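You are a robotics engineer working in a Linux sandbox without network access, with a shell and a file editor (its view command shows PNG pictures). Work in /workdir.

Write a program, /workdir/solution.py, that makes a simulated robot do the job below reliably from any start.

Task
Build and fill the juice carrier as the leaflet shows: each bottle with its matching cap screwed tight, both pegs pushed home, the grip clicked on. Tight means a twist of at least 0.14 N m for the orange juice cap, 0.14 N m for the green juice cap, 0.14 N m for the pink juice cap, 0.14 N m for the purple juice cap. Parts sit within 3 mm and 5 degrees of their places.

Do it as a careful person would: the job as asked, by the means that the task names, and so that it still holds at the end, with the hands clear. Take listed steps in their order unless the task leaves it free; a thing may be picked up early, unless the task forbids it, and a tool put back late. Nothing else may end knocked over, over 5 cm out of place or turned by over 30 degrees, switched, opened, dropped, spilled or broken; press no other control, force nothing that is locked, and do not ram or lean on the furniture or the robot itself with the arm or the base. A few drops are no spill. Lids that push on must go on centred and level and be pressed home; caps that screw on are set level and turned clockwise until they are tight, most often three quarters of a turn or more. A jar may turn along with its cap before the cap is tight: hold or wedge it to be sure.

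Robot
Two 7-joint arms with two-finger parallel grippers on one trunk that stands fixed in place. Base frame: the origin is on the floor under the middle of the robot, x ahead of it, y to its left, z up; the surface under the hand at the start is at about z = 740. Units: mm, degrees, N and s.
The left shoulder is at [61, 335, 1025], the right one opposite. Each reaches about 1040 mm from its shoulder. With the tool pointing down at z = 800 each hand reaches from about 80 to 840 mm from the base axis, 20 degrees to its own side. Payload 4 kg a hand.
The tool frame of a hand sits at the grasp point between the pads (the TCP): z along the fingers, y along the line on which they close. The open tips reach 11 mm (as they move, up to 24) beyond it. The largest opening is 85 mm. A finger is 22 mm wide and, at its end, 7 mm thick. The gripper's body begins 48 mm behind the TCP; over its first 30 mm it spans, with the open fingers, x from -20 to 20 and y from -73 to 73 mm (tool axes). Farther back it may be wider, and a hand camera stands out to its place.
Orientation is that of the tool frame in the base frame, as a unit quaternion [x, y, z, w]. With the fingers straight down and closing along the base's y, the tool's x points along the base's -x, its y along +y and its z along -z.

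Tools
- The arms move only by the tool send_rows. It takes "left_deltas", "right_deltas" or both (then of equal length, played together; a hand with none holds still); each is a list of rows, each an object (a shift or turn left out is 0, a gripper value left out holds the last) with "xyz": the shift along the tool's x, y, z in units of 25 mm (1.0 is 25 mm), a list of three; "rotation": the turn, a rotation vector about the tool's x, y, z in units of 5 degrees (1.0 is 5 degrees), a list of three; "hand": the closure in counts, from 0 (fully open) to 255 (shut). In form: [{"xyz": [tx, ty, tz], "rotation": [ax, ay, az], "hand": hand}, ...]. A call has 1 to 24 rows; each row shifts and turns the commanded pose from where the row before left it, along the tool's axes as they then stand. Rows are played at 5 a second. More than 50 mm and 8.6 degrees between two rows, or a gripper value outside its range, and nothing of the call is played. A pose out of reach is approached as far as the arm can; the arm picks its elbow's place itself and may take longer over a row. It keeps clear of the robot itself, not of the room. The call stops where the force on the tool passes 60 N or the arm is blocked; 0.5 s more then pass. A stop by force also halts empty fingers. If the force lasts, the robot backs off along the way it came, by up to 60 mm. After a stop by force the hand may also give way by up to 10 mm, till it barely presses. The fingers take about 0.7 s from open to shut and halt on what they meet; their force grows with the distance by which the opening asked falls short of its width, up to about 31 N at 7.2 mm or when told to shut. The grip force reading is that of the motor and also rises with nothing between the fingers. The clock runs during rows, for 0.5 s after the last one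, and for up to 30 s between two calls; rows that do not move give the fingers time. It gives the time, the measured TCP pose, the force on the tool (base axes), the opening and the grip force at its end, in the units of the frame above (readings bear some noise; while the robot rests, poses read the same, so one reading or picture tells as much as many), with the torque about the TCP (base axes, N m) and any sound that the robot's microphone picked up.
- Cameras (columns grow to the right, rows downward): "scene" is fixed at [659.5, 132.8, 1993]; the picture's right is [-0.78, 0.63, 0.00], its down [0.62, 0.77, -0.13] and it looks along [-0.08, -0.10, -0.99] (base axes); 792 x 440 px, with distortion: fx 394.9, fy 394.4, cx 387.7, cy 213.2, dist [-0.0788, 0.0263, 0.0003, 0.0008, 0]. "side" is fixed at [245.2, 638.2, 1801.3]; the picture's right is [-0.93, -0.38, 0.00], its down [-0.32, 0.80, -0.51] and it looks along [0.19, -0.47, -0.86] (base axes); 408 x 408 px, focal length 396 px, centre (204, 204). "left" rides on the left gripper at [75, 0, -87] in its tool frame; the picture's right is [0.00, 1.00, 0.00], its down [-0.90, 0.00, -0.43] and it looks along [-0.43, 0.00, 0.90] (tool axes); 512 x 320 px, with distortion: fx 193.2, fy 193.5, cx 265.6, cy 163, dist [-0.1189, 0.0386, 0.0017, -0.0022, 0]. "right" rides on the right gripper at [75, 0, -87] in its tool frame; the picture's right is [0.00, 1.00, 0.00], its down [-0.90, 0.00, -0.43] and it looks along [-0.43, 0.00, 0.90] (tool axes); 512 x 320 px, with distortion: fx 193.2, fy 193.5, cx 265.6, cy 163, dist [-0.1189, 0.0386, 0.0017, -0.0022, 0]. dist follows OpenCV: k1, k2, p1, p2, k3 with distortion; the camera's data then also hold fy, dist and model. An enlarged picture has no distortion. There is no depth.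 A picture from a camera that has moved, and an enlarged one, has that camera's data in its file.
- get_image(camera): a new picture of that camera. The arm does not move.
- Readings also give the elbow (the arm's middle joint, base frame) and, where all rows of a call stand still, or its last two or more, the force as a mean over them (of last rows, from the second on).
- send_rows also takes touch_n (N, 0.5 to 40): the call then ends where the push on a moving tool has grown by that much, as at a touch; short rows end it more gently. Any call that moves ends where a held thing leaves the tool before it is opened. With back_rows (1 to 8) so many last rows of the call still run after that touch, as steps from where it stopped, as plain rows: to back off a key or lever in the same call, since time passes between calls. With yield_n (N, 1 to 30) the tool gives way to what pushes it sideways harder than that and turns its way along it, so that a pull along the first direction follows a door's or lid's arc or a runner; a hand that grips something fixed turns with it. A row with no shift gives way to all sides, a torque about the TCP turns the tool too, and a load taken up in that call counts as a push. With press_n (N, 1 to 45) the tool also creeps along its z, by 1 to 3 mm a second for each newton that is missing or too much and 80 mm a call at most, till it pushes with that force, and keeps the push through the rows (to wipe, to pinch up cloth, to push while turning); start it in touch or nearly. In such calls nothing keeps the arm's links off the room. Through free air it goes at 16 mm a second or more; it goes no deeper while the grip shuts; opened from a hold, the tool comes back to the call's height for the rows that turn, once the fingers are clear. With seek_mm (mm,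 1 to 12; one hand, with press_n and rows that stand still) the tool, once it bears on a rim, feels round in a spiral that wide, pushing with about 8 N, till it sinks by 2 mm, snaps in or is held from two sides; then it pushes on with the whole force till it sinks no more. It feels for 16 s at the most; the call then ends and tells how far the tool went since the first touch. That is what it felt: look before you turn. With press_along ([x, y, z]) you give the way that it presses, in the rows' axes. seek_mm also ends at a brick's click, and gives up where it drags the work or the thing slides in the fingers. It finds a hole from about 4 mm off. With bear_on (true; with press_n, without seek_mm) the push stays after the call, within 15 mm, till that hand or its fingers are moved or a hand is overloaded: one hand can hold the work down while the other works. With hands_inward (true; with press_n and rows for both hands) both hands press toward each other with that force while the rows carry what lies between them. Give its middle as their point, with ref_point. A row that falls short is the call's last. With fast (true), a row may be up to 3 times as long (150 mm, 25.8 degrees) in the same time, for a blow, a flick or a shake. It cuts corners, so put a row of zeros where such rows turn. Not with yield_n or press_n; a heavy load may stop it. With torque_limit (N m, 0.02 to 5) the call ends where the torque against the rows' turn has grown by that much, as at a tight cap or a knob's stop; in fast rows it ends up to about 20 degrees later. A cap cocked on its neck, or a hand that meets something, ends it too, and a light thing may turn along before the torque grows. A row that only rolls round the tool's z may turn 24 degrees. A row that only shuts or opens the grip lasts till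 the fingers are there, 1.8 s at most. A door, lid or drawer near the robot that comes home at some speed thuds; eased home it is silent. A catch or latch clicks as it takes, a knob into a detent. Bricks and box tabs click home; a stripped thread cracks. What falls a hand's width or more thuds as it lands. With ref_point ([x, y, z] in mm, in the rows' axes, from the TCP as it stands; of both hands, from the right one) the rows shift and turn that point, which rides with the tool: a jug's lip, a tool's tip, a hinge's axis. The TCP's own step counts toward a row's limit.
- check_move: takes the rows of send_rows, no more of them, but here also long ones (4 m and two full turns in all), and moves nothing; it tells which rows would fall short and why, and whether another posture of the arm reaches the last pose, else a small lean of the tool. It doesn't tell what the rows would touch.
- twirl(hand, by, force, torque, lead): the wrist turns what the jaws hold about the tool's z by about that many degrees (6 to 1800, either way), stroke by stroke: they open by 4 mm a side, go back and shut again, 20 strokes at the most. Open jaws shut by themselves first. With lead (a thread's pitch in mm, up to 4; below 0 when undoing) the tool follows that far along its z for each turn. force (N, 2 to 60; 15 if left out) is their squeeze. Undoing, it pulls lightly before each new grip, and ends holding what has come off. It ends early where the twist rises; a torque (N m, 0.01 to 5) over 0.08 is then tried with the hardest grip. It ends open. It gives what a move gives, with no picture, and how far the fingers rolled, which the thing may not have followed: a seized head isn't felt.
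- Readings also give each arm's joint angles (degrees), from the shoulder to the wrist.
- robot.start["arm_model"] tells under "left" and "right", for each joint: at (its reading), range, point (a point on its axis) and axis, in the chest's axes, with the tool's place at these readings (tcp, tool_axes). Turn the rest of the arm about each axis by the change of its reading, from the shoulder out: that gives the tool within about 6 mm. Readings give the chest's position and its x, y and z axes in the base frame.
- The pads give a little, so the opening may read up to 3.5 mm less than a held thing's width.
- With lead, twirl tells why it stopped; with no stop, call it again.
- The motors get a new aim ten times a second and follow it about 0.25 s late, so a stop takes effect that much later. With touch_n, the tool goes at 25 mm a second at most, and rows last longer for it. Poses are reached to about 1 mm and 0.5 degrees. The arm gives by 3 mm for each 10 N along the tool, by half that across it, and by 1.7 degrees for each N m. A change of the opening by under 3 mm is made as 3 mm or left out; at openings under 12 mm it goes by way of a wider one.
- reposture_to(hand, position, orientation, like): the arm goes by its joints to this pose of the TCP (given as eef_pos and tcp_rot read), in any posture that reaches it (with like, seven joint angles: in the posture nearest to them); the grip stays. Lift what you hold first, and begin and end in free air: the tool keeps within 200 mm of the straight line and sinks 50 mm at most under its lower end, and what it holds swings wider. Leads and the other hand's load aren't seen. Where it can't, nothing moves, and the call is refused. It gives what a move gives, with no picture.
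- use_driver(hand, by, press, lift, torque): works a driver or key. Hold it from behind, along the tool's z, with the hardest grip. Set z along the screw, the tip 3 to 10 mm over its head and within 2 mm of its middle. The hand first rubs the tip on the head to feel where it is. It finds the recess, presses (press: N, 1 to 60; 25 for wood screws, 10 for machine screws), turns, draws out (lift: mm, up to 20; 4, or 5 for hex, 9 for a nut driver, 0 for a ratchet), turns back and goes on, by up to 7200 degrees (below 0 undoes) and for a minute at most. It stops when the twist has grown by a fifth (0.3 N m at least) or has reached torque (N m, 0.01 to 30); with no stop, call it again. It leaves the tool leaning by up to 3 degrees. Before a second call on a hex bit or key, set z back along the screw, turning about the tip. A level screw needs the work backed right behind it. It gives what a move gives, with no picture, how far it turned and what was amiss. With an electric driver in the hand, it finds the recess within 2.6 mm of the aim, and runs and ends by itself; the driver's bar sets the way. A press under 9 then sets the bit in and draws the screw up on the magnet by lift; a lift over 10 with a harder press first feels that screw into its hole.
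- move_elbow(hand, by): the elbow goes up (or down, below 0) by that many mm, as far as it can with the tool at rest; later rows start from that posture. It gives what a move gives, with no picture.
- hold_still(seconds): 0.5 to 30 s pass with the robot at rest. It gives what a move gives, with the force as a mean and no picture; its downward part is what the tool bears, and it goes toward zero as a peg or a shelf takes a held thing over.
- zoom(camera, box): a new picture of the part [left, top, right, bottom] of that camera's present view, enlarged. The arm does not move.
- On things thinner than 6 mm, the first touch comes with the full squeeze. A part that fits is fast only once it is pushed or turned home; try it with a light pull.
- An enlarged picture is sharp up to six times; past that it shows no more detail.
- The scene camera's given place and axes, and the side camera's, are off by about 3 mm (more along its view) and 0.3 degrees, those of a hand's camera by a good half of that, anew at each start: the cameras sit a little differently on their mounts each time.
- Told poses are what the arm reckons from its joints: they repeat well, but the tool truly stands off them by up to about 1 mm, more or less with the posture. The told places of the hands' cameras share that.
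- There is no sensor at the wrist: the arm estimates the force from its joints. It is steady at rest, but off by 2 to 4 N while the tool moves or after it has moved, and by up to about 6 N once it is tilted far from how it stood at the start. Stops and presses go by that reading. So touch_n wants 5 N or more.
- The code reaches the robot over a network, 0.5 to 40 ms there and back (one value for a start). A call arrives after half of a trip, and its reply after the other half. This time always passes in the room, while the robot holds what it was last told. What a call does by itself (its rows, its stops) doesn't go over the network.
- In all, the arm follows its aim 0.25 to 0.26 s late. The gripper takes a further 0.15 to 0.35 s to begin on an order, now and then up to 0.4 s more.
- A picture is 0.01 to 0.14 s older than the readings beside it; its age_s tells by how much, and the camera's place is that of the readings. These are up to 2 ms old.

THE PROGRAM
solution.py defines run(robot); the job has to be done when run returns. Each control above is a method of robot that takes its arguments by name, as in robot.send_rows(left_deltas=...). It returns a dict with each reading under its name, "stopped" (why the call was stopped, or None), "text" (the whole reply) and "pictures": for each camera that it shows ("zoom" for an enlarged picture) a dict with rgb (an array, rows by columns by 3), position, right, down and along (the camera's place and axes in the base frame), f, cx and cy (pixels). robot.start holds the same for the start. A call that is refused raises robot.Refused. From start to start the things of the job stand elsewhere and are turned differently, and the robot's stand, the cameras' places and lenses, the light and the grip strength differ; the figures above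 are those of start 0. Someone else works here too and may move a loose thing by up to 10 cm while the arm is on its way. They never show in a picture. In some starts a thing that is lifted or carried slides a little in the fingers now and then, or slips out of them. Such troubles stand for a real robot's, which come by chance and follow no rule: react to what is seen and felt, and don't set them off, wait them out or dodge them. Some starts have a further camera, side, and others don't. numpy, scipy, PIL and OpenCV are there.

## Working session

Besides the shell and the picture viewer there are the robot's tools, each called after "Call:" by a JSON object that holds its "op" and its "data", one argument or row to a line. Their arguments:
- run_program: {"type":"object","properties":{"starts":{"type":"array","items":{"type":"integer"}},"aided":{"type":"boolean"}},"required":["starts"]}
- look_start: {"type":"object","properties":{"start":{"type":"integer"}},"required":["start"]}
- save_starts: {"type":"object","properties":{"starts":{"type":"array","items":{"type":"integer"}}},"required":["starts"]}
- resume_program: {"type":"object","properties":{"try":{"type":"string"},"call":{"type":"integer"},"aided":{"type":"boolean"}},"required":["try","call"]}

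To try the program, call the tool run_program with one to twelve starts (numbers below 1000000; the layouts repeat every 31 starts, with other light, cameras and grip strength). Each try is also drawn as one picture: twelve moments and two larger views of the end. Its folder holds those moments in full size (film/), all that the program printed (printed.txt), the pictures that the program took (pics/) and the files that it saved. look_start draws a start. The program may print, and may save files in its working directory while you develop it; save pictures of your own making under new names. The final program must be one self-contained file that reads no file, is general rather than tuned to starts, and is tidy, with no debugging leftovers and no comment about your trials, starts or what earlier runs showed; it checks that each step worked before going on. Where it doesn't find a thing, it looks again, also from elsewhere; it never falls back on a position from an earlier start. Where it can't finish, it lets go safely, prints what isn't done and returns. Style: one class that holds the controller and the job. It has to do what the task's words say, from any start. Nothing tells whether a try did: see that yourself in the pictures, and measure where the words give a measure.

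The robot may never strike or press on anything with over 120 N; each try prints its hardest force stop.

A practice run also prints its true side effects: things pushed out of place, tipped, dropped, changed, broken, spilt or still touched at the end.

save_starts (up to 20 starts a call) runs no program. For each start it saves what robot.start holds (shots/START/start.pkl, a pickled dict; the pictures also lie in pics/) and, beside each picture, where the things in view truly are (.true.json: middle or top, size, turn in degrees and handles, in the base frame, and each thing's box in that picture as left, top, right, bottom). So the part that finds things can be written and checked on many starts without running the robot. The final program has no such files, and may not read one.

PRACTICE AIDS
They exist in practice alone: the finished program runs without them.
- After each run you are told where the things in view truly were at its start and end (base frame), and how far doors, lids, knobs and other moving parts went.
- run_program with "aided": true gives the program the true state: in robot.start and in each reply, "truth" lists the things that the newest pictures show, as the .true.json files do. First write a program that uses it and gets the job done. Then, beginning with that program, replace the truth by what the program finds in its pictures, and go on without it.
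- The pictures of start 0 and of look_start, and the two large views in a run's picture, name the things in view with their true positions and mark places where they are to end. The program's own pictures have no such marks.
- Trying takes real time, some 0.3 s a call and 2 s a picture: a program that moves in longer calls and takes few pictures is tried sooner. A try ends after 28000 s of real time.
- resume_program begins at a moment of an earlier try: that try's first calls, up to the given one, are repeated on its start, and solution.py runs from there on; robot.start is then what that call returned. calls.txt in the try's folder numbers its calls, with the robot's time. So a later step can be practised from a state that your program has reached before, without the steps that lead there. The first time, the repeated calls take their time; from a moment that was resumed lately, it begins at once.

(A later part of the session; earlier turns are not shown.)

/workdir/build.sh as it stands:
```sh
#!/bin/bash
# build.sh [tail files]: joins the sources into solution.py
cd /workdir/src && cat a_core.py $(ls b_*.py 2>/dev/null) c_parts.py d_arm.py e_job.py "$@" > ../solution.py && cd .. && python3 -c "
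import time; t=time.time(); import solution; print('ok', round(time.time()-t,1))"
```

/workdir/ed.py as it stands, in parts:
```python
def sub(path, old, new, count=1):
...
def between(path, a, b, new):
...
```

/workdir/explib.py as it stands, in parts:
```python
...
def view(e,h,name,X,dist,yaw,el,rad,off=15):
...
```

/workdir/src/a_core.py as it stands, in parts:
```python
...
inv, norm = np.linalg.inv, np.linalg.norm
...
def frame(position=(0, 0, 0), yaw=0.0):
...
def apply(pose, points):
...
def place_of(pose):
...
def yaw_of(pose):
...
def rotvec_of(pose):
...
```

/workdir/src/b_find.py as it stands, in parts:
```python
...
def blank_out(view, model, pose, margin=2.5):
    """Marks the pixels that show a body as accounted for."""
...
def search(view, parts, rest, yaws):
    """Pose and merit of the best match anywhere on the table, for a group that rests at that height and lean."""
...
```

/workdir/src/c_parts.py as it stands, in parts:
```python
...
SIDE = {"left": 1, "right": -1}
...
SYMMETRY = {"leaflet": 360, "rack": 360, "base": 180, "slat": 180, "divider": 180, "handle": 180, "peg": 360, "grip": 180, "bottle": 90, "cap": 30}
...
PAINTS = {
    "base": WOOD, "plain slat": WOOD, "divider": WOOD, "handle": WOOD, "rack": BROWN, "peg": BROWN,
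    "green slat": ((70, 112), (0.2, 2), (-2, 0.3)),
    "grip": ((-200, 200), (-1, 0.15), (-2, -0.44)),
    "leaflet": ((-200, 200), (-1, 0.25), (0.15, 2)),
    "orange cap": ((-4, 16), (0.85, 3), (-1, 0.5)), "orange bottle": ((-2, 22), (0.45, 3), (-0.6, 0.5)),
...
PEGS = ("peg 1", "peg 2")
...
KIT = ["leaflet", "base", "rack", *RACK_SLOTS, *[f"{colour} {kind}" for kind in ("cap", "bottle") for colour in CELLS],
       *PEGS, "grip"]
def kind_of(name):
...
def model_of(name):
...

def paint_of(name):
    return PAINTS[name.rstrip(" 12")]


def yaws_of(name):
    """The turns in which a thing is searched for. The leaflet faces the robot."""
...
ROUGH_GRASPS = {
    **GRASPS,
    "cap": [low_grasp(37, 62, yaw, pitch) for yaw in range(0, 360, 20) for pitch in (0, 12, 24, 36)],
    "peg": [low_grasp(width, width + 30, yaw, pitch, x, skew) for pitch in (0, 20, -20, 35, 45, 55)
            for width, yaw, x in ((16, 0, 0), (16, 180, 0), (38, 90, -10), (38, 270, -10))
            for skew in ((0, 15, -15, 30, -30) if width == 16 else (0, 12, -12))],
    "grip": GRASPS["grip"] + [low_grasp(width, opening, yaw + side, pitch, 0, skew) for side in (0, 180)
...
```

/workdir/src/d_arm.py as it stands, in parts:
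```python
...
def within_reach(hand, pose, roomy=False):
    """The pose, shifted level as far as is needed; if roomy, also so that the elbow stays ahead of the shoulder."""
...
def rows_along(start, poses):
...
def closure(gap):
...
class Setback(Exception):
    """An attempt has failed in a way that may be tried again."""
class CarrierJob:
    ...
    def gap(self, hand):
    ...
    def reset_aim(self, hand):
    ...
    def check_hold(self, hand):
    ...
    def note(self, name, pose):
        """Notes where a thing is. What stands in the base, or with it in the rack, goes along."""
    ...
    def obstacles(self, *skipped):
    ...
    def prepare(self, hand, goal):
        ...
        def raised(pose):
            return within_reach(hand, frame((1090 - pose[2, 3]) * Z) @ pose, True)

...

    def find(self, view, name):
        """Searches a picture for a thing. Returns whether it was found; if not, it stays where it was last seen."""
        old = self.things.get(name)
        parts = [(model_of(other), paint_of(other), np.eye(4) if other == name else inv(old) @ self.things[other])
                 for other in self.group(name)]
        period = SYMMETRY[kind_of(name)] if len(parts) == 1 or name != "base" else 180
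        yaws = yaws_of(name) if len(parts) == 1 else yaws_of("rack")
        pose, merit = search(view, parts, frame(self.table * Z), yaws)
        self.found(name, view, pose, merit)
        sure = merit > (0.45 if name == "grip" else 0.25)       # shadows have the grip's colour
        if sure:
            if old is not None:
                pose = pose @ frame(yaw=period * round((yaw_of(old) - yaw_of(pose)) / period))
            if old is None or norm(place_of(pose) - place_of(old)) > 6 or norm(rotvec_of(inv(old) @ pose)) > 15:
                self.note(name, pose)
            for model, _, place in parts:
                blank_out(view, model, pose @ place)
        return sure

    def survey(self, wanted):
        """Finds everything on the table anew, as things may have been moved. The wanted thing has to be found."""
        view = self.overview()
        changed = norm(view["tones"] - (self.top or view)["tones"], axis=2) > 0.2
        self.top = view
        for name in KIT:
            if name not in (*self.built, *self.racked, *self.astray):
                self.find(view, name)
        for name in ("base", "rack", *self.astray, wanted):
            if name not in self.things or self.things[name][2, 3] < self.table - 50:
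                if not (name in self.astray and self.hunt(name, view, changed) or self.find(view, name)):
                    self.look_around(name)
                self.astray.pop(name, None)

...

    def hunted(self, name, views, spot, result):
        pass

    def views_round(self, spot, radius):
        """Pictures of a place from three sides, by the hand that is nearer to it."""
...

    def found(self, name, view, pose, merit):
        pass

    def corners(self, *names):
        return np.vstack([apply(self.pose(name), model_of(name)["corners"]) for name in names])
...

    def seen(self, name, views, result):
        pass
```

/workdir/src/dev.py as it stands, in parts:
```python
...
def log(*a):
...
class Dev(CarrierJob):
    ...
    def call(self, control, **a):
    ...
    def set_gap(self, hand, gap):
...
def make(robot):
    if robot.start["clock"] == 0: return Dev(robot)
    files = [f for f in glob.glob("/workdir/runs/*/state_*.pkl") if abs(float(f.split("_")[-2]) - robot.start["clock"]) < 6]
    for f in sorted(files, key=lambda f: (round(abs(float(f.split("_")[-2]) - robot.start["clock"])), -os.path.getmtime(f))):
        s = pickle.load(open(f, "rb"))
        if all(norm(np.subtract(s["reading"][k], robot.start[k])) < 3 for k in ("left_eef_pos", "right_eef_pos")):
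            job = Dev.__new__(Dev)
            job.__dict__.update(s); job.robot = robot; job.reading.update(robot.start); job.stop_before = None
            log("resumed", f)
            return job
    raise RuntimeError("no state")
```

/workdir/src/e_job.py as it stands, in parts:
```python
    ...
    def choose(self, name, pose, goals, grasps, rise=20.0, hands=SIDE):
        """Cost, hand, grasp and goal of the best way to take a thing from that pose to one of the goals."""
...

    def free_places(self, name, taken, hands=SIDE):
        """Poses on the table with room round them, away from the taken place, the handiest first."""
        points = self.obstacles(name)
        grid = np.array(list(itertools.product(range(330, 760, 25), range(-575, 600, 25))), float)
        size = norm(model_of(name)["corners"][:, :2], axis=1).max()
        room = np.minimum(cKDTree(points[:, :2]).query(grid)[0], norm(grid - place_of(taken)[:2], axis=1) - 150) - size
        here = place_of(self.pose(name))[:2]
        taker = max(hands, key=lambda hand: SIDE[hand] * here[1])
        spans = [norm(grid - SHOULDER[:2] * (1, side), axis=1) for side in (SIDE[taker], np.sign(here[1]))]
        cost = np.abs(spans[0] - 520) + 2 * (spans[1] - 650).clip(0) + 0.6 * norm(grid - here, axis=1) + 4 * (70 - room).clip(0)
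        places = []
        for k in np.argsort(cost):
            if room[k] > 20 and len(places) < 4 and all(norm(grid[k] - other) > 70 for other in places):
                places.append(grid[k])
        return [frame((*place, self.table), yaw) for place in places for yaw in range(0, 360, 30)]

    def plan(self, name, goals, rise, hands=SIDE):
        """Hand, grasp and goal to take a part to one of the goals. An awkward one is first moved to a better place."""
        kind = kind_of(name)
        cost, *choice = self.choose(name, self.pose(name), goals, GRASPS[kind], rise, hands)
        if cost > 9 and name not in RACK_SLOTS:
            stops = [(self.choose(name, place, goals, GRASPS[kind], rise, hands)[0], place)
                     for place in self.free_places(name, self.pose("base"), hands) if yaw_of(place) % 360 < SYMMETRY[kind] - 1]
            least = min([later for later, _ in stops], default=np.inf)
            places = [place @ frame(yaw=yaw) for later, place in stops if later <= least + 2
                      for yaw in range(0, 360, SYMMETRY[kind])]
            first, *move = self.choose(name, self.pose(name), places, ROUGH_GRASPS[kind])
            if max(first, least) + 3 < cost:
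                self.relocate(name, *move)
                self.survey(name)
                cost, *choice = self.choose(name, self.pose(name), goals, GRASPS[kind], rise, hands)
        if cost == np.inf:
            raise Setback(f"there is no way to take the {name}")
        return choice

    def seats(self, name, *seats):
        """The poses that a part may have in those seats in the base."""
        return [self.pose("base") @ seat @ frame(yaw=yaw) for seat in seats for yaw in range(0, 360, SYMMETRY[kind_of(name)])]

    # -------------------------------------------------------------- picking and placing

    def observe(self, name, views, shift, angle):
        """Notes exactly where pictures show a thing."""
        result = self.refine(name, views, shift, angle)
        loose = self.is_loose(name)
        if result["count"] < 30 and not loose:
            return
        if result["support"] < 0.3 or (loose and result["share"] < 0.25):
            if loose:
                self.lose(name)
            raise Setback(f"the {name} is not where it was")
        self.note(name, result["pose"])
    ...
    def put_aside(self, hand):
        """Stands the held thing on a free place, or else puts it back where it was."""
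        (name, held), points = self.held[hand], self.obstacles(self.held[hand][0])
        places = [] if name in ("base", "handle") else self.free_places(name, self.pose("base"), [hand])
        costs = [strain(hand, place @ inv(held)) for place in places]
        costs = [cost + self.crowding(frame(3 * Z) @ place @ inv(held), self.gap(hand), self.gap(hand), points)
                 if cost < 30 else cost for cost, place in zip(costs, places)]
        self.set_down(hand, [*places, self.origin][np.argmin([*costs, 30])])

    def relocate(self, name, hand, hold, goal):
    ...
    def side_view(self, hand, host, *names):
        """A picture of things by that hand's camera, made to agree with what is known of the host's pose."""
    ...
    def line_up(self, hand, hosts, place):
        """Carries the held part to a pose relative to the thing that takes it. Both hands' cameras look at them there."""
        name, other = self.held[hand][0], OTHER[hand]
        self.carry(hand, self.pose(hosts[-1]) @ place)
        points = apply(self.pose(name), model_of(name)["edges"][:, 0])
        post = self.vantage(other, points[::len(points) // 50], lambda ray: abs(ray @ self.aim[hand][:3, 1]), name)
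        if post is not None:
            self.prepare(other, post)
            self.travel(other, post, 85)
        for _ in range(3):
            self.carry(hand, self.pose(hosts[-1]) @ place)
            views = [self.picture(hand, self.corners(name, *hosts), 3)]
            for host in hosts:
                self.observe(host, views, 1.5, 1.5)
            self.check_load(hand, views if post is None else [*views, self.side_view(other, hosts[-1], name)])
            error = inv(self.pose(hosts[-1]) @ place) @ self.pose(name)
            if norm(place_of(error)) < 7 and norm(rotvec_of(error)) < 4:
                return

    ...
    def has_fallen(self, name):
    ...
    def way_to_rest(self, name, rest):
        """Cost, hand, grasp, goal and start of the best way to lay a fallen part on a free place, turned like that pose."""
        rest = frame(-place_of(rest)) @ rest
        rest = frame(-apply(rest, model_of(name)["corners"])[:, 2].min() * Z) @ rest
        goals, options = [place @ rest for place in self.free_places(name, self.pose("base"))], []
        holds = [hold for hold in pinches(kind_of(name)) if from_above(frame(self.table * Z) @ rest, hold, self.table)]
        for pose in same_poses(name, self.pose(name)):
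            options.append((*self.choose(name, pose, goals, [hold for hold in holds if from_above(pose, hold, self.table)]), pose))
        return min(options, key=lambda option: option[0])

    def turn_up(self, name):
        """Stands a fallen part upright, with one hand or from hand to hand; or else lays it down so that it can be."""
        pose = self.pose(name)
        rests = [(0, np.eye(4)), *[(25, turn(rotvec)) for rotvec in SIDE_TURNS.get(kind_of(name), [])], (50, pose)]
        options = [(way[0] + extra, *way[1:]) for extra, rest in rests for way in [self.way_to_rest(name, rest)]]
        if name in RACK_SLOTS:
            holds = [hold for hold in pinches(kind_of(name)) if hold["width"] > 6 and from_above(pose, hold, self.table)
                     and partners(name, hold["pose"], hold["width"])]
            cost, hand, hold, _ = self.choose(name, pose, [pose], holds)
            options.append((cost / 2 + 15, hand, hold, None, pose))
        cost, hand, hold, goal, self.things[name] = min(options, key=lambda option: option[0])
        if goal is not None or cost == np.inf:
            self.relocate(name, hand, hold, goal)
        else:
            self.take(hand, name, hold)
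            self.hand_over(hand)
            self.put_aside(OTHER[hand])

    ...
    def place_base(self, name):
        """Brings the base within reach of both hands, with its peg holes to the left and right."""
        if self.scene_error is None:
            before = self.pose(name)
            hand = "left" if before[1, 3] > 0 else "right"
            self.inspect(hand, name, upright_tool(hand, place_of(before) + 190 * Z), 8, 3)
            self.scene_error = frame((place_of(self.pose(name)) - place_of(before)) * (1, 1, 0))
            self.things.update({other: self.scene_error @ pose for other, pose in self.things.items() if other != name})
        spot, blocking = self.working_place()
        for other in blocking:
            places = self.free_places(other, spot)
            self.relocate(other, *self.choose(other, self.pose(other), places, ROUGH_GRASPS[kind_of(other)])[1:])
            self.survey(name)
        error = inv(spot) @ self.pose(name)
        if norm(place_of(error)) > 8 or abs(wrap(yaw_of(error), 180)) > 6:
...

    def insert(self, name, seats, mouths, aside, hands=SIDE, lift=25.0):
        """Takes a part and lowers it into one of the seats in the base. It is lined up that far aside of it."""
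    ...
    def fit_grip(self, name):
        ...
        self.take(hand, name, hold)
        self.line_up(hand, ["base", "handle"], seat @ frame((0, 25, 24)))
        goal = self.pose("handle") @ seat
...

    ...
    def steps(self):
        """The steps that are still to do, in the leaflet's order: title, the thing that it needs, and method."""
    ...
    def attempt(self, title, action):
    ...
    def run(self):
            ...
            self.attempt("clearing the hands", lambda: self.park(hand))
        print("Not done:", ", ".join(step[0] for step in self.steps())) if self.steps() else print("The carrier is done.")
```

```bash
cd /workdir && cp -r src tmp/src_ctx6 && cat > tmp/e1.py <<'EOF'
import sys; sys.path.insert(0,'/workdir')
from ed import *
D='src/d_arm.py'; E='src/e_job.py'; C='src/c_parts.py'
# look-alikes keep their names
between(D,'    def find(self, view, name):','    def survey(self, wanted):','''    def find(self, view, name):
        """Searches a picture for a thing. Returns whether it was found; if not, it stays where it was last seen."""
        old, group = self.things.get(name), self.group(name)
        parts = [(model_of(other), paint_of(other), np.eye(4) if other == name else inv(old) @ self.things[other])
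                 for other in group]
        rest = {**view, "vacant": view["vacant"].copy()}
        for other, pose in self.things.items():
            if other != name and sort_of(other) == sort_of(name):
                blank_out(rest, model_of(other), pose)
        pose, merit = search(rest, parts, frame(self.table * Z), yaws_of(name if len(group) == 1 else "rack"))
        self.found(name, view, pose, merit)
        if merit < (0.45 if name == "grip" else 0.25):          # shadows have the grip's colour
            return False
        if old is not None:
            period = SYMMETRY[kind_of(name)]
            pose = pose @ frame(yaw=period * round((yaw_of(old) - yaw_of(pose)) / period))
        if old is None or norm(place_of(pose) - place_of(old)) > 6 or norm(rotvec_of(inv(old) @ pose)) > 15:
            self.note(name, pose)
        for model, _, place in parts:
            blank_out(view, model, pose @ place)
        return True

''')
sub(C,'''def paint_of(name):
    return PAINTS[name.rstrip(" 12")]
''','''def sort_of(name):
    """The name without the number that tells two of a sort apart."""
    return name.rstrip(" 12")


def paint_of(name):
    return PAINTS[sort_of(name)]
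''')
# hooks live in dev.py only
sub(D,'''    def hunted(self, name, views, spot, result):
        pass

''','')
sub(D,'''    def found(self, name, view, pose, merit):
        pass

''','')
sub(D,'''
    def seen(self, name, views, result):
        pass
''','')
# side view is aligned on the first host
sub(E,'self.side_view(other, hosts[-1], name)','self.side_view(other, hosts[0], name)')
sub(E,'self.line_up(hand, ["base", "handle"], seat','self.line_up(hand, ["handle"], seat')
# a load swings wide when the arm changes posture
sub(D,'''            return within_reach(hand, frame((1090 - pose[2, 3]) * Z) @ pose, True)''',
'''            return within_reach(hand, frame(((1140 if self.held[hand] else 1090) - pose[2, 3]) * Z) @ pose, True)''')
# free places keep away from the base and from one more place
between(E,'    def free_places(self, name, taken, hands=SIDE):','        here = place_of','''    def free_places(self, name, hands=SIDE, taken=None):
        """Poses on the table with room round them, away from the base or from the taken pose, the handiest first."""
        grid = np.array(list(itertools.product(range(330, 760, 25), range(-575, 600, 25))), float)
        taken = place_of(self.pose("base") if taken is None else taken)
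        room = np.minimum(cKDTree(self.obstacles(name)[:, :2]).query(grid)[0], norm(grid - taken[:2], axis=1) - 150)
        room -= norm(model_of(name)["corners"][:, :2], axis=1).max()
''')
sub(E,'self.free_places(name, self.pose("base"), hands)','self.free_places(name, hands)')
sub(E,'self.free_places(name, self.pose("base"), [hand])','self.free_places(name, [hand])')
sub(E,'self.free_places(name, self.pose("base"))','self.free_places(name)')
sub(E,'''            places = self.free_places(other, spot)
            self.relocate(other, *self.choose(other, self.pose(other), places, ROUGH_GRASPS[kind_of(other)])[1:])
''','''            self.relocate(other, *self.way_from(other, spot)[1:])
''')
sub(E,'''        if cost == np.inf:
            raise Setback(f"there is no way to take the {name}")
        return choice
''','''        if cost == np.inf:
            self.make_room(name)
        return choice

    def way_from(self, name, taken):
        """Cost, hand, grasp and goal of the best way to move a thing away from that pose."""
        return self.choose(name, self.pose(name), self.free_places(name, taken=taken), ROUGH_GRASPS[kind_of(name)])

    def make_room(self, name):
        """For a part that cannot be gripped: moves its nearest neighbour away, and gives up this attempt."""
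        skin = cKDTree(apply(self.pose(name), model_of(name)["skin"]))
        distances = {other: skin.query(apply(pose, model_of(other)["skin"]))[0].min() for other, pose in self.things.items()
                     if other not in (name, "base", "rack", "leaflet", "handle", *self.built) and not self.has_fallen(other)}
        for other in sorted(distances, key=distances.get):
            cost, *move = self.way_from(other, self.pose(name)) if distances[other] < 70 else [np.inf]
            if cost < np.inf:
                self.relocate(other, *move)
                break
        raise Setback(f"there was no room to grip the {name}")
''')
sub(E,'''        if goal is not None or cost == np.inf:
            self.relocate(name, hand, hold, goal)
''','''        if cost == np.inf:
            self.make_room(name)
        elif goal is not None:
            self.relocate(name, hand, hold, goal)
''')
sub(C,'''            for skew in ((0, 15, -15, 30, -30) if width == 16 else (0, 12, -12))],''','''            for skew in ((0, 15, -15, 30, -30) if width == 16 else (0,))],''')
sub(E,'''        print("Not done:", ", ".join(step[0] for step in self.steps())) if self.steps() else print("The carrier is done.")''',
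'''        left = [title for title, _, _ in self.steps()]
        print(f"Not done: {', '.join(left)}." if left else "The carrier is built and filled.")''')
EOF
python3 tmp/e1.py && sed -i 's/self.free_places(name, self.pose("base"))/self.free_places(name)/' src/x.py && ./build.sh dev.py x.py && cat mos.py | head -20 && (time python3 dry.py 0 1 2 3 4 5 6 7 8 > tmp/d1.txt & python3 dry.py 9 10 11 12 13 14 15 16 17 18 > tmp/d2.txt; wait) && cat tmp/d1.txt tmp/d2.txt | cut -c1-420
```

```text
ok 1.0
import pickle,glob,numpy as np,cv2,geo
from solution import *
def mosaics():
    out={}
    for f in sorted(glob.glob('runs/0*_start*/top.pkl')):
        out.setdefault(int(f.split('start')[1].split('/')[0]),f)
    return dict(sorted(out.items()))
def load(f):
    d=pickle.load(open(f,'rb')); v=d['view']
    v=as_view(v)
    return v,d['truth']
def true_things(truth):
    things={}
    d=next(t for t in truth if t["name"]=="cross divider")
    rack=things["rack"]=frame((*d["centre"][:2],TABLE),d["yaw"])
    for name,y in RACK_SLOTS.items(): things[name]=rack@frame((0,y,12))
    k=0
    for t in truth:
        if t["name"]=="locking peg": k+=1; things[f"peg {k}"]=true_pose(t)
        elif t["name"] in TRUE and TRUE[t["name"]] not in things: things[TRUE[t["name"]]]=true_pose(t)
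0 <orange bottle l 0 [533, 94]>[555, 175]> <base l 0 [422, -170]>[440, 0]> pl1:l1 pl2:l4 gr1:l0 gr2:l0 push:l2 did:l2 pub:r0 pib:r0 orb:l0 grb:l0 puc:r0 pic:r0 orc:r0 grc:r0 hah:l4L pe1:l1 (b0,0,c30 l0) <peg 2 l 0 [521, 269]>[455, 250]> pe2:r1 (b0,0,c30 l0) grg:l0 3s
1 <base l 0 [598, 33]>[440, -20]> pl1:l1 pl2:l4 gr1:l0 gr2:l0 push:r0 did:l2 pub:r1 pib:r0 orb:r0 grb:r0 puc:r0 pic:r0 orc:r0 <green cap r 1 [804, -157]>[580, -225]> grc:r0 hah:l4L <peg 1 l 0 [648, 339]>[580, 400]> pe1:l1 (b0,0,c30 l0) <peg 2 r 1 [428, 109]>[330, 175]> pe2:r2 (b0,0,c30 l0) grg:r0 5s
2 <base l 0 [706, 108]>[400, 0]> pl1:l1 pl2:l4 gr1:l0 gr2:l0 push:r0 did:l2 pub:r0 pib:r0 orb:r0 grb:l0 puc:r0 pic:l0 orc:r0 grc:r0 hah:l8L <peg 1 l 0 [782, 474]>[555, 500]> pe1:l1 (b0,0,c30 l0) pe2:r1 (b0,0,c30 l0) grg:l1 3s
3 <green cap l 0 [417, -37]>[455, -200]> <base l 0 [641, 118]>[420, 60]> pl1:l1 pl2:l4 gr1:l0 gr2:l0 push:l1 did:l1 pub:r0 pib:r0 orb:l0 grb:l0 puc:r0 pic:r0 <orange cap r 0 [734, -75]>[555, -150]> orc:r0 grc:l0 hah:l10L <peg 1 l 0 [628, 407]>[455, 325]> pe1:r3 (b0,0,c30 l0) pe2:l1 (b0,0,c30 l0) grg:l1 5s
4 <base l 0 [619, 48]>[400, 20]> pl1:l1 pl2:l4 gr1:l0 gr2:l0 push:r0 did:l1 pub:r0 pib:l1 orb:r0 grb:l0 puc:l0 pic:r0 orc:r1 grc:r0 hah:r8L pe1:l1 (b0,0,c30 l0) <peg 2 l 0 [819, 333]>[655, 75]> pe2:r1 (b0,0,c30 l0) grg:l0 3s
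5 <base l 0 [496, -42]>[460, -40]> pl1:l1 pl2:l4 gr1:l0 gr2:l0 push:r0 did:r1 pub:r0 pib:l0 orb:l0 grb:r0 puc:r0 pic:r0 orc:r0 grc:r0 hah:r2L pe1:l8 (b0,0,c30 l0) <peg 2 l 8 [942, 111]>[680, 50]> pe2:r2 (b0,0,c30 l0) grg:l0 3s
6 <base l 0 [519, -15]>[440, 0]> pl1:l1 pl2:l4 gr1:l0 gr2:l0 push:l0 did:r1 pub:r0 pib:l0 orb:l0 grb:r0 puc:r0 pic:r1 <orange cap r 0 [785, -329]>[580, -325]> orc:r0 <green cap r 1 [823, -403]>[580, -375]> grc:r0 hah:l4L <peg 1 l 2 [871, 304]>[455, 300]> pe1:r1 (b0,0,c30 l0) pe2:l2 (b0,0,c30 l0) grg:l0 4s
7 <green cap l 0 [437, 34]>[480, 225]> <base l 0 [687, 67]>[440, 0]> pl1:l1 pl2:l4 gr1:l0 gr2:l0 push:l0 did:l1 pub:r0 pib:r0 orb:r0 grb:r0 puc:r1 pic:r0 orc:r0 grc:l0 hah:l4L <peg 1 l 0 [709, 415]>[480, 225]> pe1:r1 (b0,0,c30 l0) pe2:l1 (b0,0,c30 l0) grg:l0 3s
8 <base l 0 [509, -52]>[440, -20]> pl1:l1 pl2:l4 gr1:l0 gr2:l0 push:r0 did:l1 pub:r0 pib:r0 orb:r0 grb:r0 puc:r0 pic:r0 orc:r0 grc:r0 hah:l4L <peg 1 l 0 [670, 314]>[455, 350]> pe1:r1 (b0,0,c30 l0) pe2:l1 (b0,0,c30 l0) grg:r0 3s
9 <pink cap l 0 [473, 19]>[330, -225]> <orange bottle l 0 [380, 30]>[555, 500]> <base l 0 [599, 108]>[440, 0]> pl1:l1 pl2:l4 gr1:l0 gr2:l0 push:l3 did:l2 pub:r0 pib:r0 orb:l0 grb:r0 puc:r0 pic:l0 orc:l0 grc:r0 hah:l4L <peg 1 l 0 [658, 446]>[580, 475]> pe1:l1 (b0,0,c30 l0) <peg 2 l 0 [488, 311]>[455, 300]> pe2:r2 (b0,0,c30 l0) grg:l0 5s
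10 <orange bottle l 0 [457, -14]>[330, 225]> <base r 0 [758, -129]>[440, 0]> pl1:l1 pl2:l4 gr1:l0 gr2:l0 push:r0 did:l1 pub:r0 pib:r0 orb:r0 grb:r0 puc:r0 pic:r0 orc:r0 grc:r1 hah:l4L pe1:l1 (b0,0,c30 l0) pe2:r4 (b0,0,c30 l0) <grip l 2 [888, 155]>[655, 300]> grg:l0 3s
11 <orange bottle l 0 [555, 30]>[530, 250]> <base l 0 [697, 39]>[400, 40]> pl1:l1 pl2:l4 gr1:l0 gr2:l0 push:l1 did:l3 pub:l0 pib:r1 orb:l0 grb:r0 puc:r0 pic:r0 orc:r0 grc:r0 hah:r9L pe1:l1 (b0,0,c30 l0) <peg 2 l 0 [480, 161]>[480, 275]> pe2:r1 (b0,0,c30 l0) grg:l0 4s
12 <base l 0 [527, 7]>[440, 0]> pl1:l1 pl2:l4 gr1:l0 gr2:l0 push:r0 did:l1 pub:r0 pib:r0 orb:r0 grb:l0 puc:r0 pic:r0 orc:r0 grc:r0 hah:l4L pe1:l6 (b0,0,c30 l0) pe2:r1 (b0,0,c30 l0) grg:l0 2s
13 <purple bottle l 0 [430, -14]>[330, 225]> <base l 0 [602, -43]>[440, 0]> pl1:l1 pl2:l4 gr1:l0 gr2:l0 push:r0 did:l1 pub:r0 pib:r0 orb:r0 grb:r0 puc:r0 pic:r0 orc:r0 <green cap r 1 [842, -491]>[630, -475]> grc:r0 hah:l4L <peg 1 l 0 [503, 425]>[555, 450]> pe1:l1 (b0,0,c30 l0) <peg 2 l 1 [802, 364]>[330, 225]> pe2:r2 (b0,0,c30 l0) grg:l5 5s
14 <base l 0 [497, 28]>[440, 20]> pl1:l1 pl2:l4 gr1:l0 gr2:l0 push:l0 did:l1 pub:r0 pib:l0 orb:r0 grb:r0 puc:r0 pic:r0 orc:r0 grc:r0 hah:l4L <peg 1 l 0 [820, 251]>[580, 450]> pe1:l1 (b0,0,c30 l0) <peg 2 l 0 [439, 219]>[455, 225]> pe2:r1 (b0,0,c30 l0) grg:l0 4s
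15 <base l 0 [573, 87]>[400, 40]> pl1:l1 pl2:l4 gr1:l0 gr2:l0 push:l0 did:l1 pub:r0 pib:l0 orb:l0 grb:r0 puc:r0 pic:r0 orc:r1 grc:r0 hah:r8L <peg 1 l 0 [668, 434]>[555, 500]> pe1:l1 (b0,0,c30 l0) <peg 2 l 0 [526, 377]>[455, 350]> pe2:r1 (b0,0,c30 l0) grg:l0 3s
16 <base l 0 [648, 142]>[540, 40]> pl1:l1 pl2:l4 gr1:l0 gr2:l0 push:l1 did:l1 pub:r0 pib:r0 orb:l0 grb:r0 puc:l0 pic:r0 orc:l0 <green cap r 0 [769, -173]>[580, -225]> grc:r0 hah:l0L pe1:l2 (b0,0,c30 l0) <peg 2 l 0 [638, 449]>[455, 275]> pe2:r1 (b0,0,c30 l0) grg:l0 4s
17 <base l 0 [483, 37]>[440, 0]> pl1:l1 pl2:l4 gr1:l0 gr2:l0 push:l4 did:l1 pub:r0 pib:r0 orb:r0 grb:l0 puc:r0 pic:r0 orc:r0 grc:l0 hah:l4L <peg 1 l 0 [726, 396]>[655, 125]> pe1:r2 (b0,0,c30 l0) pe2:l1 (b0,0,c30 l0) grg:l0 3s
18 <base l 0 [550, 34]>[440, 0]> pl1:l1 pl2:l4 gr1:l0 gr2:l0 push:r0 did:l1 pub:r0 pib:r0 orb:r1 grb:l0 puc:r0 pic:r0 orc:r0 grc:r0 hah:l4L <peg 1 l 1 [842, 423]>[655, 150]> pe1:r2 (b0,0,c30 l0) pe2:l1 (b0,0,c30 l0) grg:r0 3s
real	0m32.898s
user	0m31.606s
sys	0m0.737s
```

```bash
cd /workdir && cp src/x.py src/x_dropper.txt && cat > src/x.py <<'EOF'


class Chaos(Dev):
    """Opens the fingers at a random point of a carry, to exercise the recovery."""
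    odds = {"base": 0.5, "slat": 0.5, "divider": 0.7, "bottle": 0.5, "cap": 0.5, "handle": 1, "peg": 0.7, "grip": 1}

    def __init__(self, robot):
        super().__init__(robot)
        self.rng = np.random.default_rng(int(abs(sum(robot.start["left_eef_pos"])) * 10) + SEED)
        self.doom = [n for n in KIT if self.rng.random() < self.odds.get(kind_of(n), 0)]
        self.left, self.given_up, self.fails = None, [], {}
        log("doomed", self.doom)

    def grip(self, hand, name, hold):
        super().grip(hand, name, hold)
        far = norm(place_of(self.things[name] - self.pose("base"))) if name != "base" else 60
        self.left = self.rng.uniform(18, far + 110) if name in self.doom else None

    def follow(self, hand, poses, gap=None, **options):
        if self.held[hand] and self.left is not None and not options:
            for k, (a, b) in enumerate(zip([self.aim[hand], *poses], poses)):
                self.left -= norm(place_of(a - b))
                if self.left <= 0:
                    name, self.left = self.held[hand][0], None
                    self.doom.remove(name)
                    if k > 20: super().follow(hand, poses[:k - 20]); poses, k = poses[k - 20:], 20
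                    part = (poses + [poses[-1]] * 3)[:k + 3]
                    rows = rows_along(self.aim[hand], part)
                    rows[k]["hand"] = closure(min(85, self.gap(hand) + 14))
                    self.call("send_rows", **{f"{hand}_deltas": rows})
                    self.reset_aim(hand)
                    log("   DROP", name, place_of(self.pose(name)).round(), "base", place_of(self.pose("base")).round())
                    self.call("hold_still", seconds=0.5)
                    self.set_gap(hand, 0)
                    self.check_hold(hand)
                    return super().follow(hand, poses[k + 2:] or poses[-1:])
        return super().follow(hand, poses, gap, **options)

    def has_fallen(self, name):
        return name not in self.given_up and super().has_fallen(name)

    def attempt(self, title, action):
        ok = super().attempt(title, action)
        if not ok and title in KIT:
            self.fails[title] = self.fails.get(title, 0) + 1
            if self.fails[title] >= 4:
                log("!! GIVEN UP", title)
                self.given_up += [n for n in KIT if self.has_fallen(n)] + [title]
                self.finished += [title] + ([title.replace("bottle", "cap")] if "bottle" in title else [])
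                if title in ("handle", "grip"): self.finished += ["grip", "clicking the grip"]
                if title in ("handle", *PEGS): self.finished += [*PEGS, "pressing the pegs"]
        return ok

    def survey(self, wanted):
        for name in self.given_up: self.astray.pop(name, None)
        super().survey(wanted)

SEED = 0

def run(robot):
    print(os.getcwd())
    Chaos(robot).run()
EOF
./build.sh dev.py x.py
```

```text
ok 0.7
```

Call:
{"op": "run_program", "data": {
  "starts": [2,4],
  "aided": true
}}

```text
start 2: the program ran to its end; ended at 2691 s after 1176 calls; force stops 4, the hardest at 98 N; side effects: none; picture: runs/035_start2/film.png
truly, at the start (base frame, mm): carrier base middle [709.0, 112.0, 779.0], turned -81.0 degrees; plain slat middle [560.0, 326.0, 767.0], turned -83.0 degrees; green slat middle [526.0, 322.0, 767.0], turned -83.0 degrees; plain slat middle [630.0, 334.0, 767.0], turned -83.0 degrees; green slat middle [595.0, 330.0, 767.0], turned -83.0 degrees; cross divider middle [665.0, 338.0, 782.0], turned -83.0 degrees; handle board middle [704.0, 342.0, 844.0], turned -83.0 degrees; locking peg middle [567.0, 226.0, 748.0], turned -170.0 degrees; locking peg middle [777.0, 474.0, 748.0], turned 18.0 degrees; mango juice bottle middle [704.0, -121.0, 799.0], turned 63.0 degrees; lime juice bottle middle [571.0, 70.0, 799.0], turned 169.0 degrees; guava juice bottle middle [636.0, -19.0, 799.0], turned 112.0 degrees; grape juice bottle middle [678.0, -371.0, 799.0], turned 155.0 degrees; orange juice cap middle [663.0, -219.0, 747.0], turned 41.0 degrees; green juice cap middle [587.0, -372.0, 747.0], turned -125.0 degrees; pink juice cap middle [392.0, -131.0, 747.0], turned -127.0 degrees
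truly, at the end (base frame, mm): carrier base middle [783.0, 350.0, 779.0], turned -54.0 degrees; plain slat middle [482.0, 204.0, 743.0], turned -81.0 degrees; green slat middle [541.0, 478.0, 743.0], turned -39.0 degrees; plain slat middle [733.0, 313.0, 767.0], turned -54.0 degrees; green slat middle [733.0, 313.0, 797.0], turned -54.0 degrees; cross divider middle [783.0, 350.0, 782.0], turned -144.0 degrees; handle board middle [783.0, 350.0, 844.0], turned -54.0 degrees; locking peg middle [567.0, 226.0, 748.0], turned -170.0 degrees; locking peg middle [484.0, -204.0, 748.0], turned 11.0 degrees; mango juice bottle middle [828.0, 343.0, 811.0], turned 34.0 degrees; lime juice bottle middle [790.0, 394.0, 811.0], turned -145.0 degrees; guava juice bottle middle [736.0, 355.0, 811.0], turned -145.0 degrees; grape juice bottle middle [774.0, 304.0, 811.0], turned 126.0 degrees; orange juice cap middle [828.0, 343.0, 865.0], turned -52.0 degrees; green juice cap middle [790.0, 394.0, 865.0], turned -2.0 degrees; pink juice cap middle [736.0, 355.0, 865.0], turned 174.0 degrees
/workdir/runs/035_start2
placing the base: the base slipped out of the fingers
plain slat 1: the plain slat 1 slipped out of the fingers
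plain slat 1: the green slat 1 slipped out of the fingers
plain slat 1: BUG KeyError('green slat 1')
plain slat 1: BUG KeyError('plain slat 1')
green slat 1: the fingers missed the green slat 1
green slat 1: BUG KeyError('green slat 1')
green slat 1: the fingers missed the green slat 1
green slat 1: BUG KeyError('green slat 1')
purple bottle: the purple bottle slipped out of the fingers
orange bottle: the orange bottle slipped out of the fingers
orange bottle: the orange bottle is not where it was
purple cap: the purple cap slipped out of the fingers
pink cap: the pink cap slipped out of the fingers
orange cap: the orange cap slipped out of the fingers
peg 1: the peg 1 slipped out of the fingers
peg 1: the peg 2 slipped out of the fingers
peg 2: the left hand did not get to its goal
drawing back: the left hand did not get to its goal
drawing back: the left hand did not get to its goal
drawing back: the left hand did not get to its goal
Not done: peg 2, pressing the pegs, grip, clicking the grip.

start 4: the program ran to its end; ended at 2670 s after 1168 calls; force stops 0; side effects: none; picture: runs/035_start4/film.png
truly, at the start (base frame, mm): carrier base middle [621.0, 45.0, 779.0], turned -133.0 degrees; plain slat middle [512.0, 263.0, 767.0], turned -96.0 degrees; green slat middle [478.0, 267.0, 767.0], turned -96.0 degrees; plain slat middle [582.0, 256.0, 767.0], turned -96.0 degrees; green slat middle [547.0, 260.0, 767.0], turned -96.0 degrees; cross divider middle [617.0, 253.0, 782.0], turned -96.0 degrees; handle board middle [657.0, 248.0, 844.0], turned -96.0 degrees; locking peg middle [812.0, 329.0, 748.0], turned -2.0 degrees; locking peg middle [527.0, 434.0, 748.0], turned 2.0 degrees; mango juice bottle middle [591.0, -102.0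, 799.0], turned -87.0 degrees; lime juice bottle middle [387.0, -142.0, 799.0], turned 122.0 degrees; guava juice bottle middle [783.0, 76.0, 799.0], turned 172.0 degrees; grape juice bottle middle [589.0, -396.0, 799.0], turned 117.0 degrees; orange juice cap middle [762.0, -395.0, 747.0], turned -52.0 degrees; green juice cap middle [663.0, -169.0, 747.0], turned 28.0 degrees; pink juice cap middle [555.0, -212.0, 747.0], turned 103.0 degrees
truly, at the end (base frame, mm): carrier base middle [411.0, 28.0, 779.0], turned -86.0 degrees; plain slat middle [349.0, 23.0, 767.0], turned -86.0 degrees; green slat middle [349.0, 24.0, 797.0], turned -86.0 degrees; plain slat middle [474.0, 31.0, 767.0], turned -86.0 degrees; green slat middle [550.0, 210.0, 764.0], turned -101.0 degrees; cross divider middle [411.0, 27.0, 782.0], turned -176.0 degrees; handle board middle [728.0, 407.0, 762.0], turned 13.0 degrees; locking peg middle [812.0, 327.0, 748.0], turned 5.0 degrees; locking peg middle [527.0, 434.0, 748.0], turned 2.0 degrees; mango juice bottle middle [448.0, -3.0, 811.0], turned -176.0 degrees; lime juice bottle middle [443.0, 61.0, 811.0], turned -178.0 degrees; guava juice bottle middle [375.0, 57.0, 811.0], turned 93.0 degrees; grape juice bottle middle [380.0, -7.0, 811.0], turned -178.0 degrees; orange juice cap middle [414.0, -7.0, 777.0], turned 128.0 degrees; green juice cap middle [443.0, 61.0, 865.0], turned 14.0 degrees; pink juice cap middle [375.0, 57.0, 865.0], turned 39.0 degrees
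/workdir/runs/035_start4
plain slat 1: the plain slat 1 slipped out of the fingers
green slat 1: the green slat 1 slipped out of the fingers
green slat 1: the green slat 1 slipped out of the fingers
green slat 2: the green slat 2 slipped out of the fingers
green slat 2: the fingers missed the green slat 2
green slat 2: the green slat 2 is nowhere to be seen
green slat 2: BUG KeyError('green slat 2')
pink bottle: the pink bottle does not go in
orange bottle: the orange bottle slipped out of the fingers
purple cap: the purple cap slipped out of the fingers
pink cap: the pink cap slipped out of the fingers
pink cap: the pink cap slipped out of the fingers
orange cap: the orange cap slipped out of the fingers
orange cap: the orange cap is nowhere to be seen
orange cap: the orange cap is nowhere to be seen
orange cap: the orange cap is nowhere to be seen
green cap: the green cap slipped out of the fingers
handle: the handle does not go in
handle: the handle is not where it was
handle: it found no way there; nothing moved
handle: it found no way there; nothing moved
The carrier is built and filled.
```

```bash
cd /workdir && awk '/^== plain slat 2/{exit} {print}' runs/035_start2/log.txt | grep -v 'calibrate1' | sed -E 's/top\(([0-9]+)\):.*/top(\1)/' | cut -c1-200 | head -110
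```

```text
doomed ['base', 'green slat 1', 'plain slat 1', 'handle', 'purple cap', 'pink cap', 'orange cap', 'purple bottle', 'orange bottle', 'peg 1', 'peg 2', 'grip']
== placing the base call 0 clock 0.0 real 0 cpu 1
  f001 top(9)
  f002 inspect1 base: sup 0.88/737 col 0.98 at [707.9 112.5 737.8] 98.6 d [ 4.  -2.1 -2.2] [-0.   0.  -0.2]
   take base left [698. 176. 814.  -0.  -0. 189.] [ 14.  60.   0.  52.  -0.  69. -23.]
  f003 inspect1 base: sup 0.90/704 col 0.97 at [707.4 111.4 736.2] 98.6 d [-1.   0.7 -1.6] [ 0. -0. -0.]
   [17] shut left 14.1 [-0.1  1.7  1.4]
   [19] None ['heard: thud'] [[21.7, 41.9, 7.5, 61.7, -4.9, 76.7, -25.9]]
   DROP base [631.  84. 879.] base [631.  84. 879.]
   [21] shut left 0.0 [1.3 0.4 1.1]
!! placing the base Setback('the base slipped out of the fingers')
== drawing back call 21 clock 40.6 real 40 cpu 5
== placing the base call 22 clock 41.9 real 42 cpu 5
  f004 top(7)
  truth: carrier base (668, 126, 779, -70, 0)
   take base left [644. 188. 816.  -0.  -0. 200.] [ 14.  52.   0.  69.  -0.  59. -34.]
  f005 inspect1 base: sup 0.87/697 col 0.98 at [665.8 125.9 736.9] 109.6 d [-0.9  0.8 -3.1] [-0.  -0.  -0.3]
   [35] shut left 14.1 [ 0.8 -0.8  1.9]
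  f006 check_load1 base: sup 0.89/569 col -1.00 at [ 4.000e+02 -2.000e-01  7.577e+02] 107.8 d [0.  0.  1.1] [0.5 0.  0.1]
   [40] lower short -0.7 [ 1.   1.6 -1.8]
   calibrated left [ 1.8 -0.1 -3.3] [-0.08  0.03 -0.  ] [4.014e+02 3.000e-01 7.392e+02]
   calibrated right [1.4 0.8 1.6] [-0.02  0.04 -0.03] [4.012e+02 2.000e-01 7.396e+02]
== plain slat 1 call 58 clock 118.1 real 114 cpu 13
  f019 top(7)
  truth: carrier base (401, 1, 779, -72, 0)
   take plain slat 1 left [557. 328. 796.   0.  -0.  97.] [ 1. 42.  0. 95.  0. 43. 83.]
  f020 inspect1 plain slat 1: sup 0.97/132 col 1.00 at [560.6 326.3 752.1] -83.4 d [1.8 2.9 0.1] [-0. -0. -0.]
   [70] shut left 5.9 [-0.7 -1.   1.1]
   DROP plain slat 1 [449. 161. 853.] base [401.   0. 740.]
   [74] shut left 0.0 [0.4 1.7 1.5]
!! plain slat 1 Setback('the plain slat 1 slipped out of the fingers')
== drawing back call 74 clock 145.4 real 143 cpu 16
== plain slat 1 call 75 clock 146.7 real 144 cpu 16
  f022 HUNT plain slat 1 at [484. 203. 760.] views 3: sup 0.71/693 col 1.00 mid [481.4 205.6 745.2] up [ 0.   -0.98  0.19] cpu 25
  f021 top(7)
  truth: plain slat (481, 205, 743, -80, 90)
   take green slat 1 left [526. 322. 790.  -0.   0.  97.] [  2.  40.   0. 102.  -0.  38.  82.]
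  f023 inspect1 green slat 1: sup 0.98/132 col 1.00 at [525.7 321.9 752.2] -83.5 d [ 0.3 -0.1  0.1] [-0.  -0.  -0.1]
   [93] shut left 5.9 [-0.1 -0.3  1. ]
   DROP green slat 1 [545. 461. 782.] base [401.   0. 740.]
   [97] shut left 0.0 [ 0.4 -1.   2.4]
!! plain slat 1 Setback('the green slat 1 slipped out of the fingers')
== drawing back call 97 clock 192.6 real 192 cpu 28
== plain slat 1 call 98 clock 193.9 real 194 cpu 28
  f025 HUNT green slat 1 at [560. 436. 760.] views 3: sup 0.87/598 col 0.89 mid [551.3 449.1 742.1] up [0.   1.   0.01] cpu 37
  f026 HUNT plain slat 1 at [484. 203. 760.] views 3: sup 0.73/624 col 1.00 mid [481.5 205.4 742.7] up [0.   1.   0.05] cpu 43
  f024 top(4)
  truth: green slat (551, 449, 743, -41, 90)
   take green slat 1 left [521. 475. 765.  -0.   0. 139.] [-17.  44.   0.  99.  -0.  37.  58.]
  f027 inspect1 green slat 1: sup 0.99/156 col 0.89 at [541.  438.4 742.3] 139.0 d [ 0.7 -0.7  0.2] [-0.  0. -0.]
   [119] shut left 30.0 [-0.9 -0.3  2.5]
  f028 check_load2 green slat 1: sup 0.68/232 col -1.00 at [ 371.2 -114.4  900.5] 60.2 d [-0.4 -0.2 -0.8] [ 0.1 -0.1  0. ]
   [129] shut right 5.9 [-1.3 -0.4  2.1]
!! plain slat 1 KeyError('green slat 1')
Traceback (most recent call last):
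  File "solution.py", line 2051, in loud
    try: action()
         ~~~~~~^^
  File "solution.py", line 1892, in <lambda>
    if not self.attempt(title, lambda: self.do_step(title, name, step)):
                                       ~~~~~~~~~~~~^^^^^^^^^^^^^^^^^^^
  File "solution.py", line 1883, in do_step
    self.turn_up(other)
    ~~~~~~~~~~~~^^^^^^^
  File "solution.py", line 1569, in turn_up
    self.hand_over(hand)
    ~~~~~~~~~~~~~~^^^^^^
  File "solution.py", line 1596, in hand_over
    self.grip(taker, name, hold)
    ~~~~~~~~~^^^^^^^^^^^^^^^^^^^
  File "solution.py", line 2087, in grip
    far = norm(place_of(self.things[name] - self.pose("base"))) if name != "base" else 60
                        ~~~~~~~~~~~^^^^^^
KeyError: 'green slat 1'

== drawing back call 129 clock 264.1 real 272 cpu 44
  f029 check_load1 green slat 1: sup 0.97/128 col -1.00 at [541.6 438.  762.1] 138.8 d [0.2 0.3 1.7] [-0.   0.2  0.3]
   [136] lower short 1.7 [0.5 0.6 0.6]
  f030 check_load1 green slat 1: sup 0.00/135 col -1.00 at [ 505.2 -575.6  760.1] -0.3 d [-0.  0.  0.] [0. 0. 0.]
   [143] lower short 0.2 [-0.1 -0.3  0.7]
== plain slat 1 call 145 clock 297.8 real 305 cpu 46
  f032 HUNT plain slat 1 at [484. 203. 760.] views 3: sup 0.85/624 col 1.00 mid [481.5 205.1 742.6] up [ 0.    1.   -0.01] cpu 55
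  f031 top(2)
   take plain slat 1 left [488. 166. 765.   0.   0.  99.] [ 22.  42.   0. 104.   0.  34.  59.]
  f033 inspect1 plain slat 1: sup 0.80/177 col 1.00 at [496.6 207.1 743.1] 99.5 d [-0.5 -0.1 -0.2] [ 0. -0.  0.]
   [158] shut left 30.0 [-0.1  0.2  1.8]
  f034 check_load2 plain slat 1: sup 0.91/267 col -1.00 at [ 379.8 -109.6  899.7] -179.8 d [-0.2  0.3  0.3] [-0.   0.3 -0.1]
   [166] shut right 5.9 [1.2 0.  1.9]
!! plain slat 1 KeyError('plain slat 1')
Traceback (most recent call last):
  File "solution.py", line 2051, in loud
    try: action()
         ~~~~~~^^
  File "solution.py", line 1892, in <lambda>
    if not self.attempt(title, lambda: self.do_step(title, name, step)):
                                       ~~~~~~~~~~~~^^^^^^^^^^^^^^^^^^^
  File "solution.py", line 1883, in do_step
    self.turn_up(other)
    ~~~~~~~~~~~~^^^^^^^
  File "solution.py", line 1569, in turn_up
    self.hand_over(hand)
    ~~~~~~~~~~~~~~^^^^^^
  File "solution.py", line 1596, in hand_over
    self.grip(taker, name, hold)
    ~~~~~~~~~^^^^^^^^^^^^^^^^^^^
  File "solution.py", line 2087, in grip
    far = norm(place_of(self.things[name] - self.pose("base"))) if name != "base" else 60
                        ~~~~~~~~~~~^^^^^^
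KeyError: 'plain slat 1'
```

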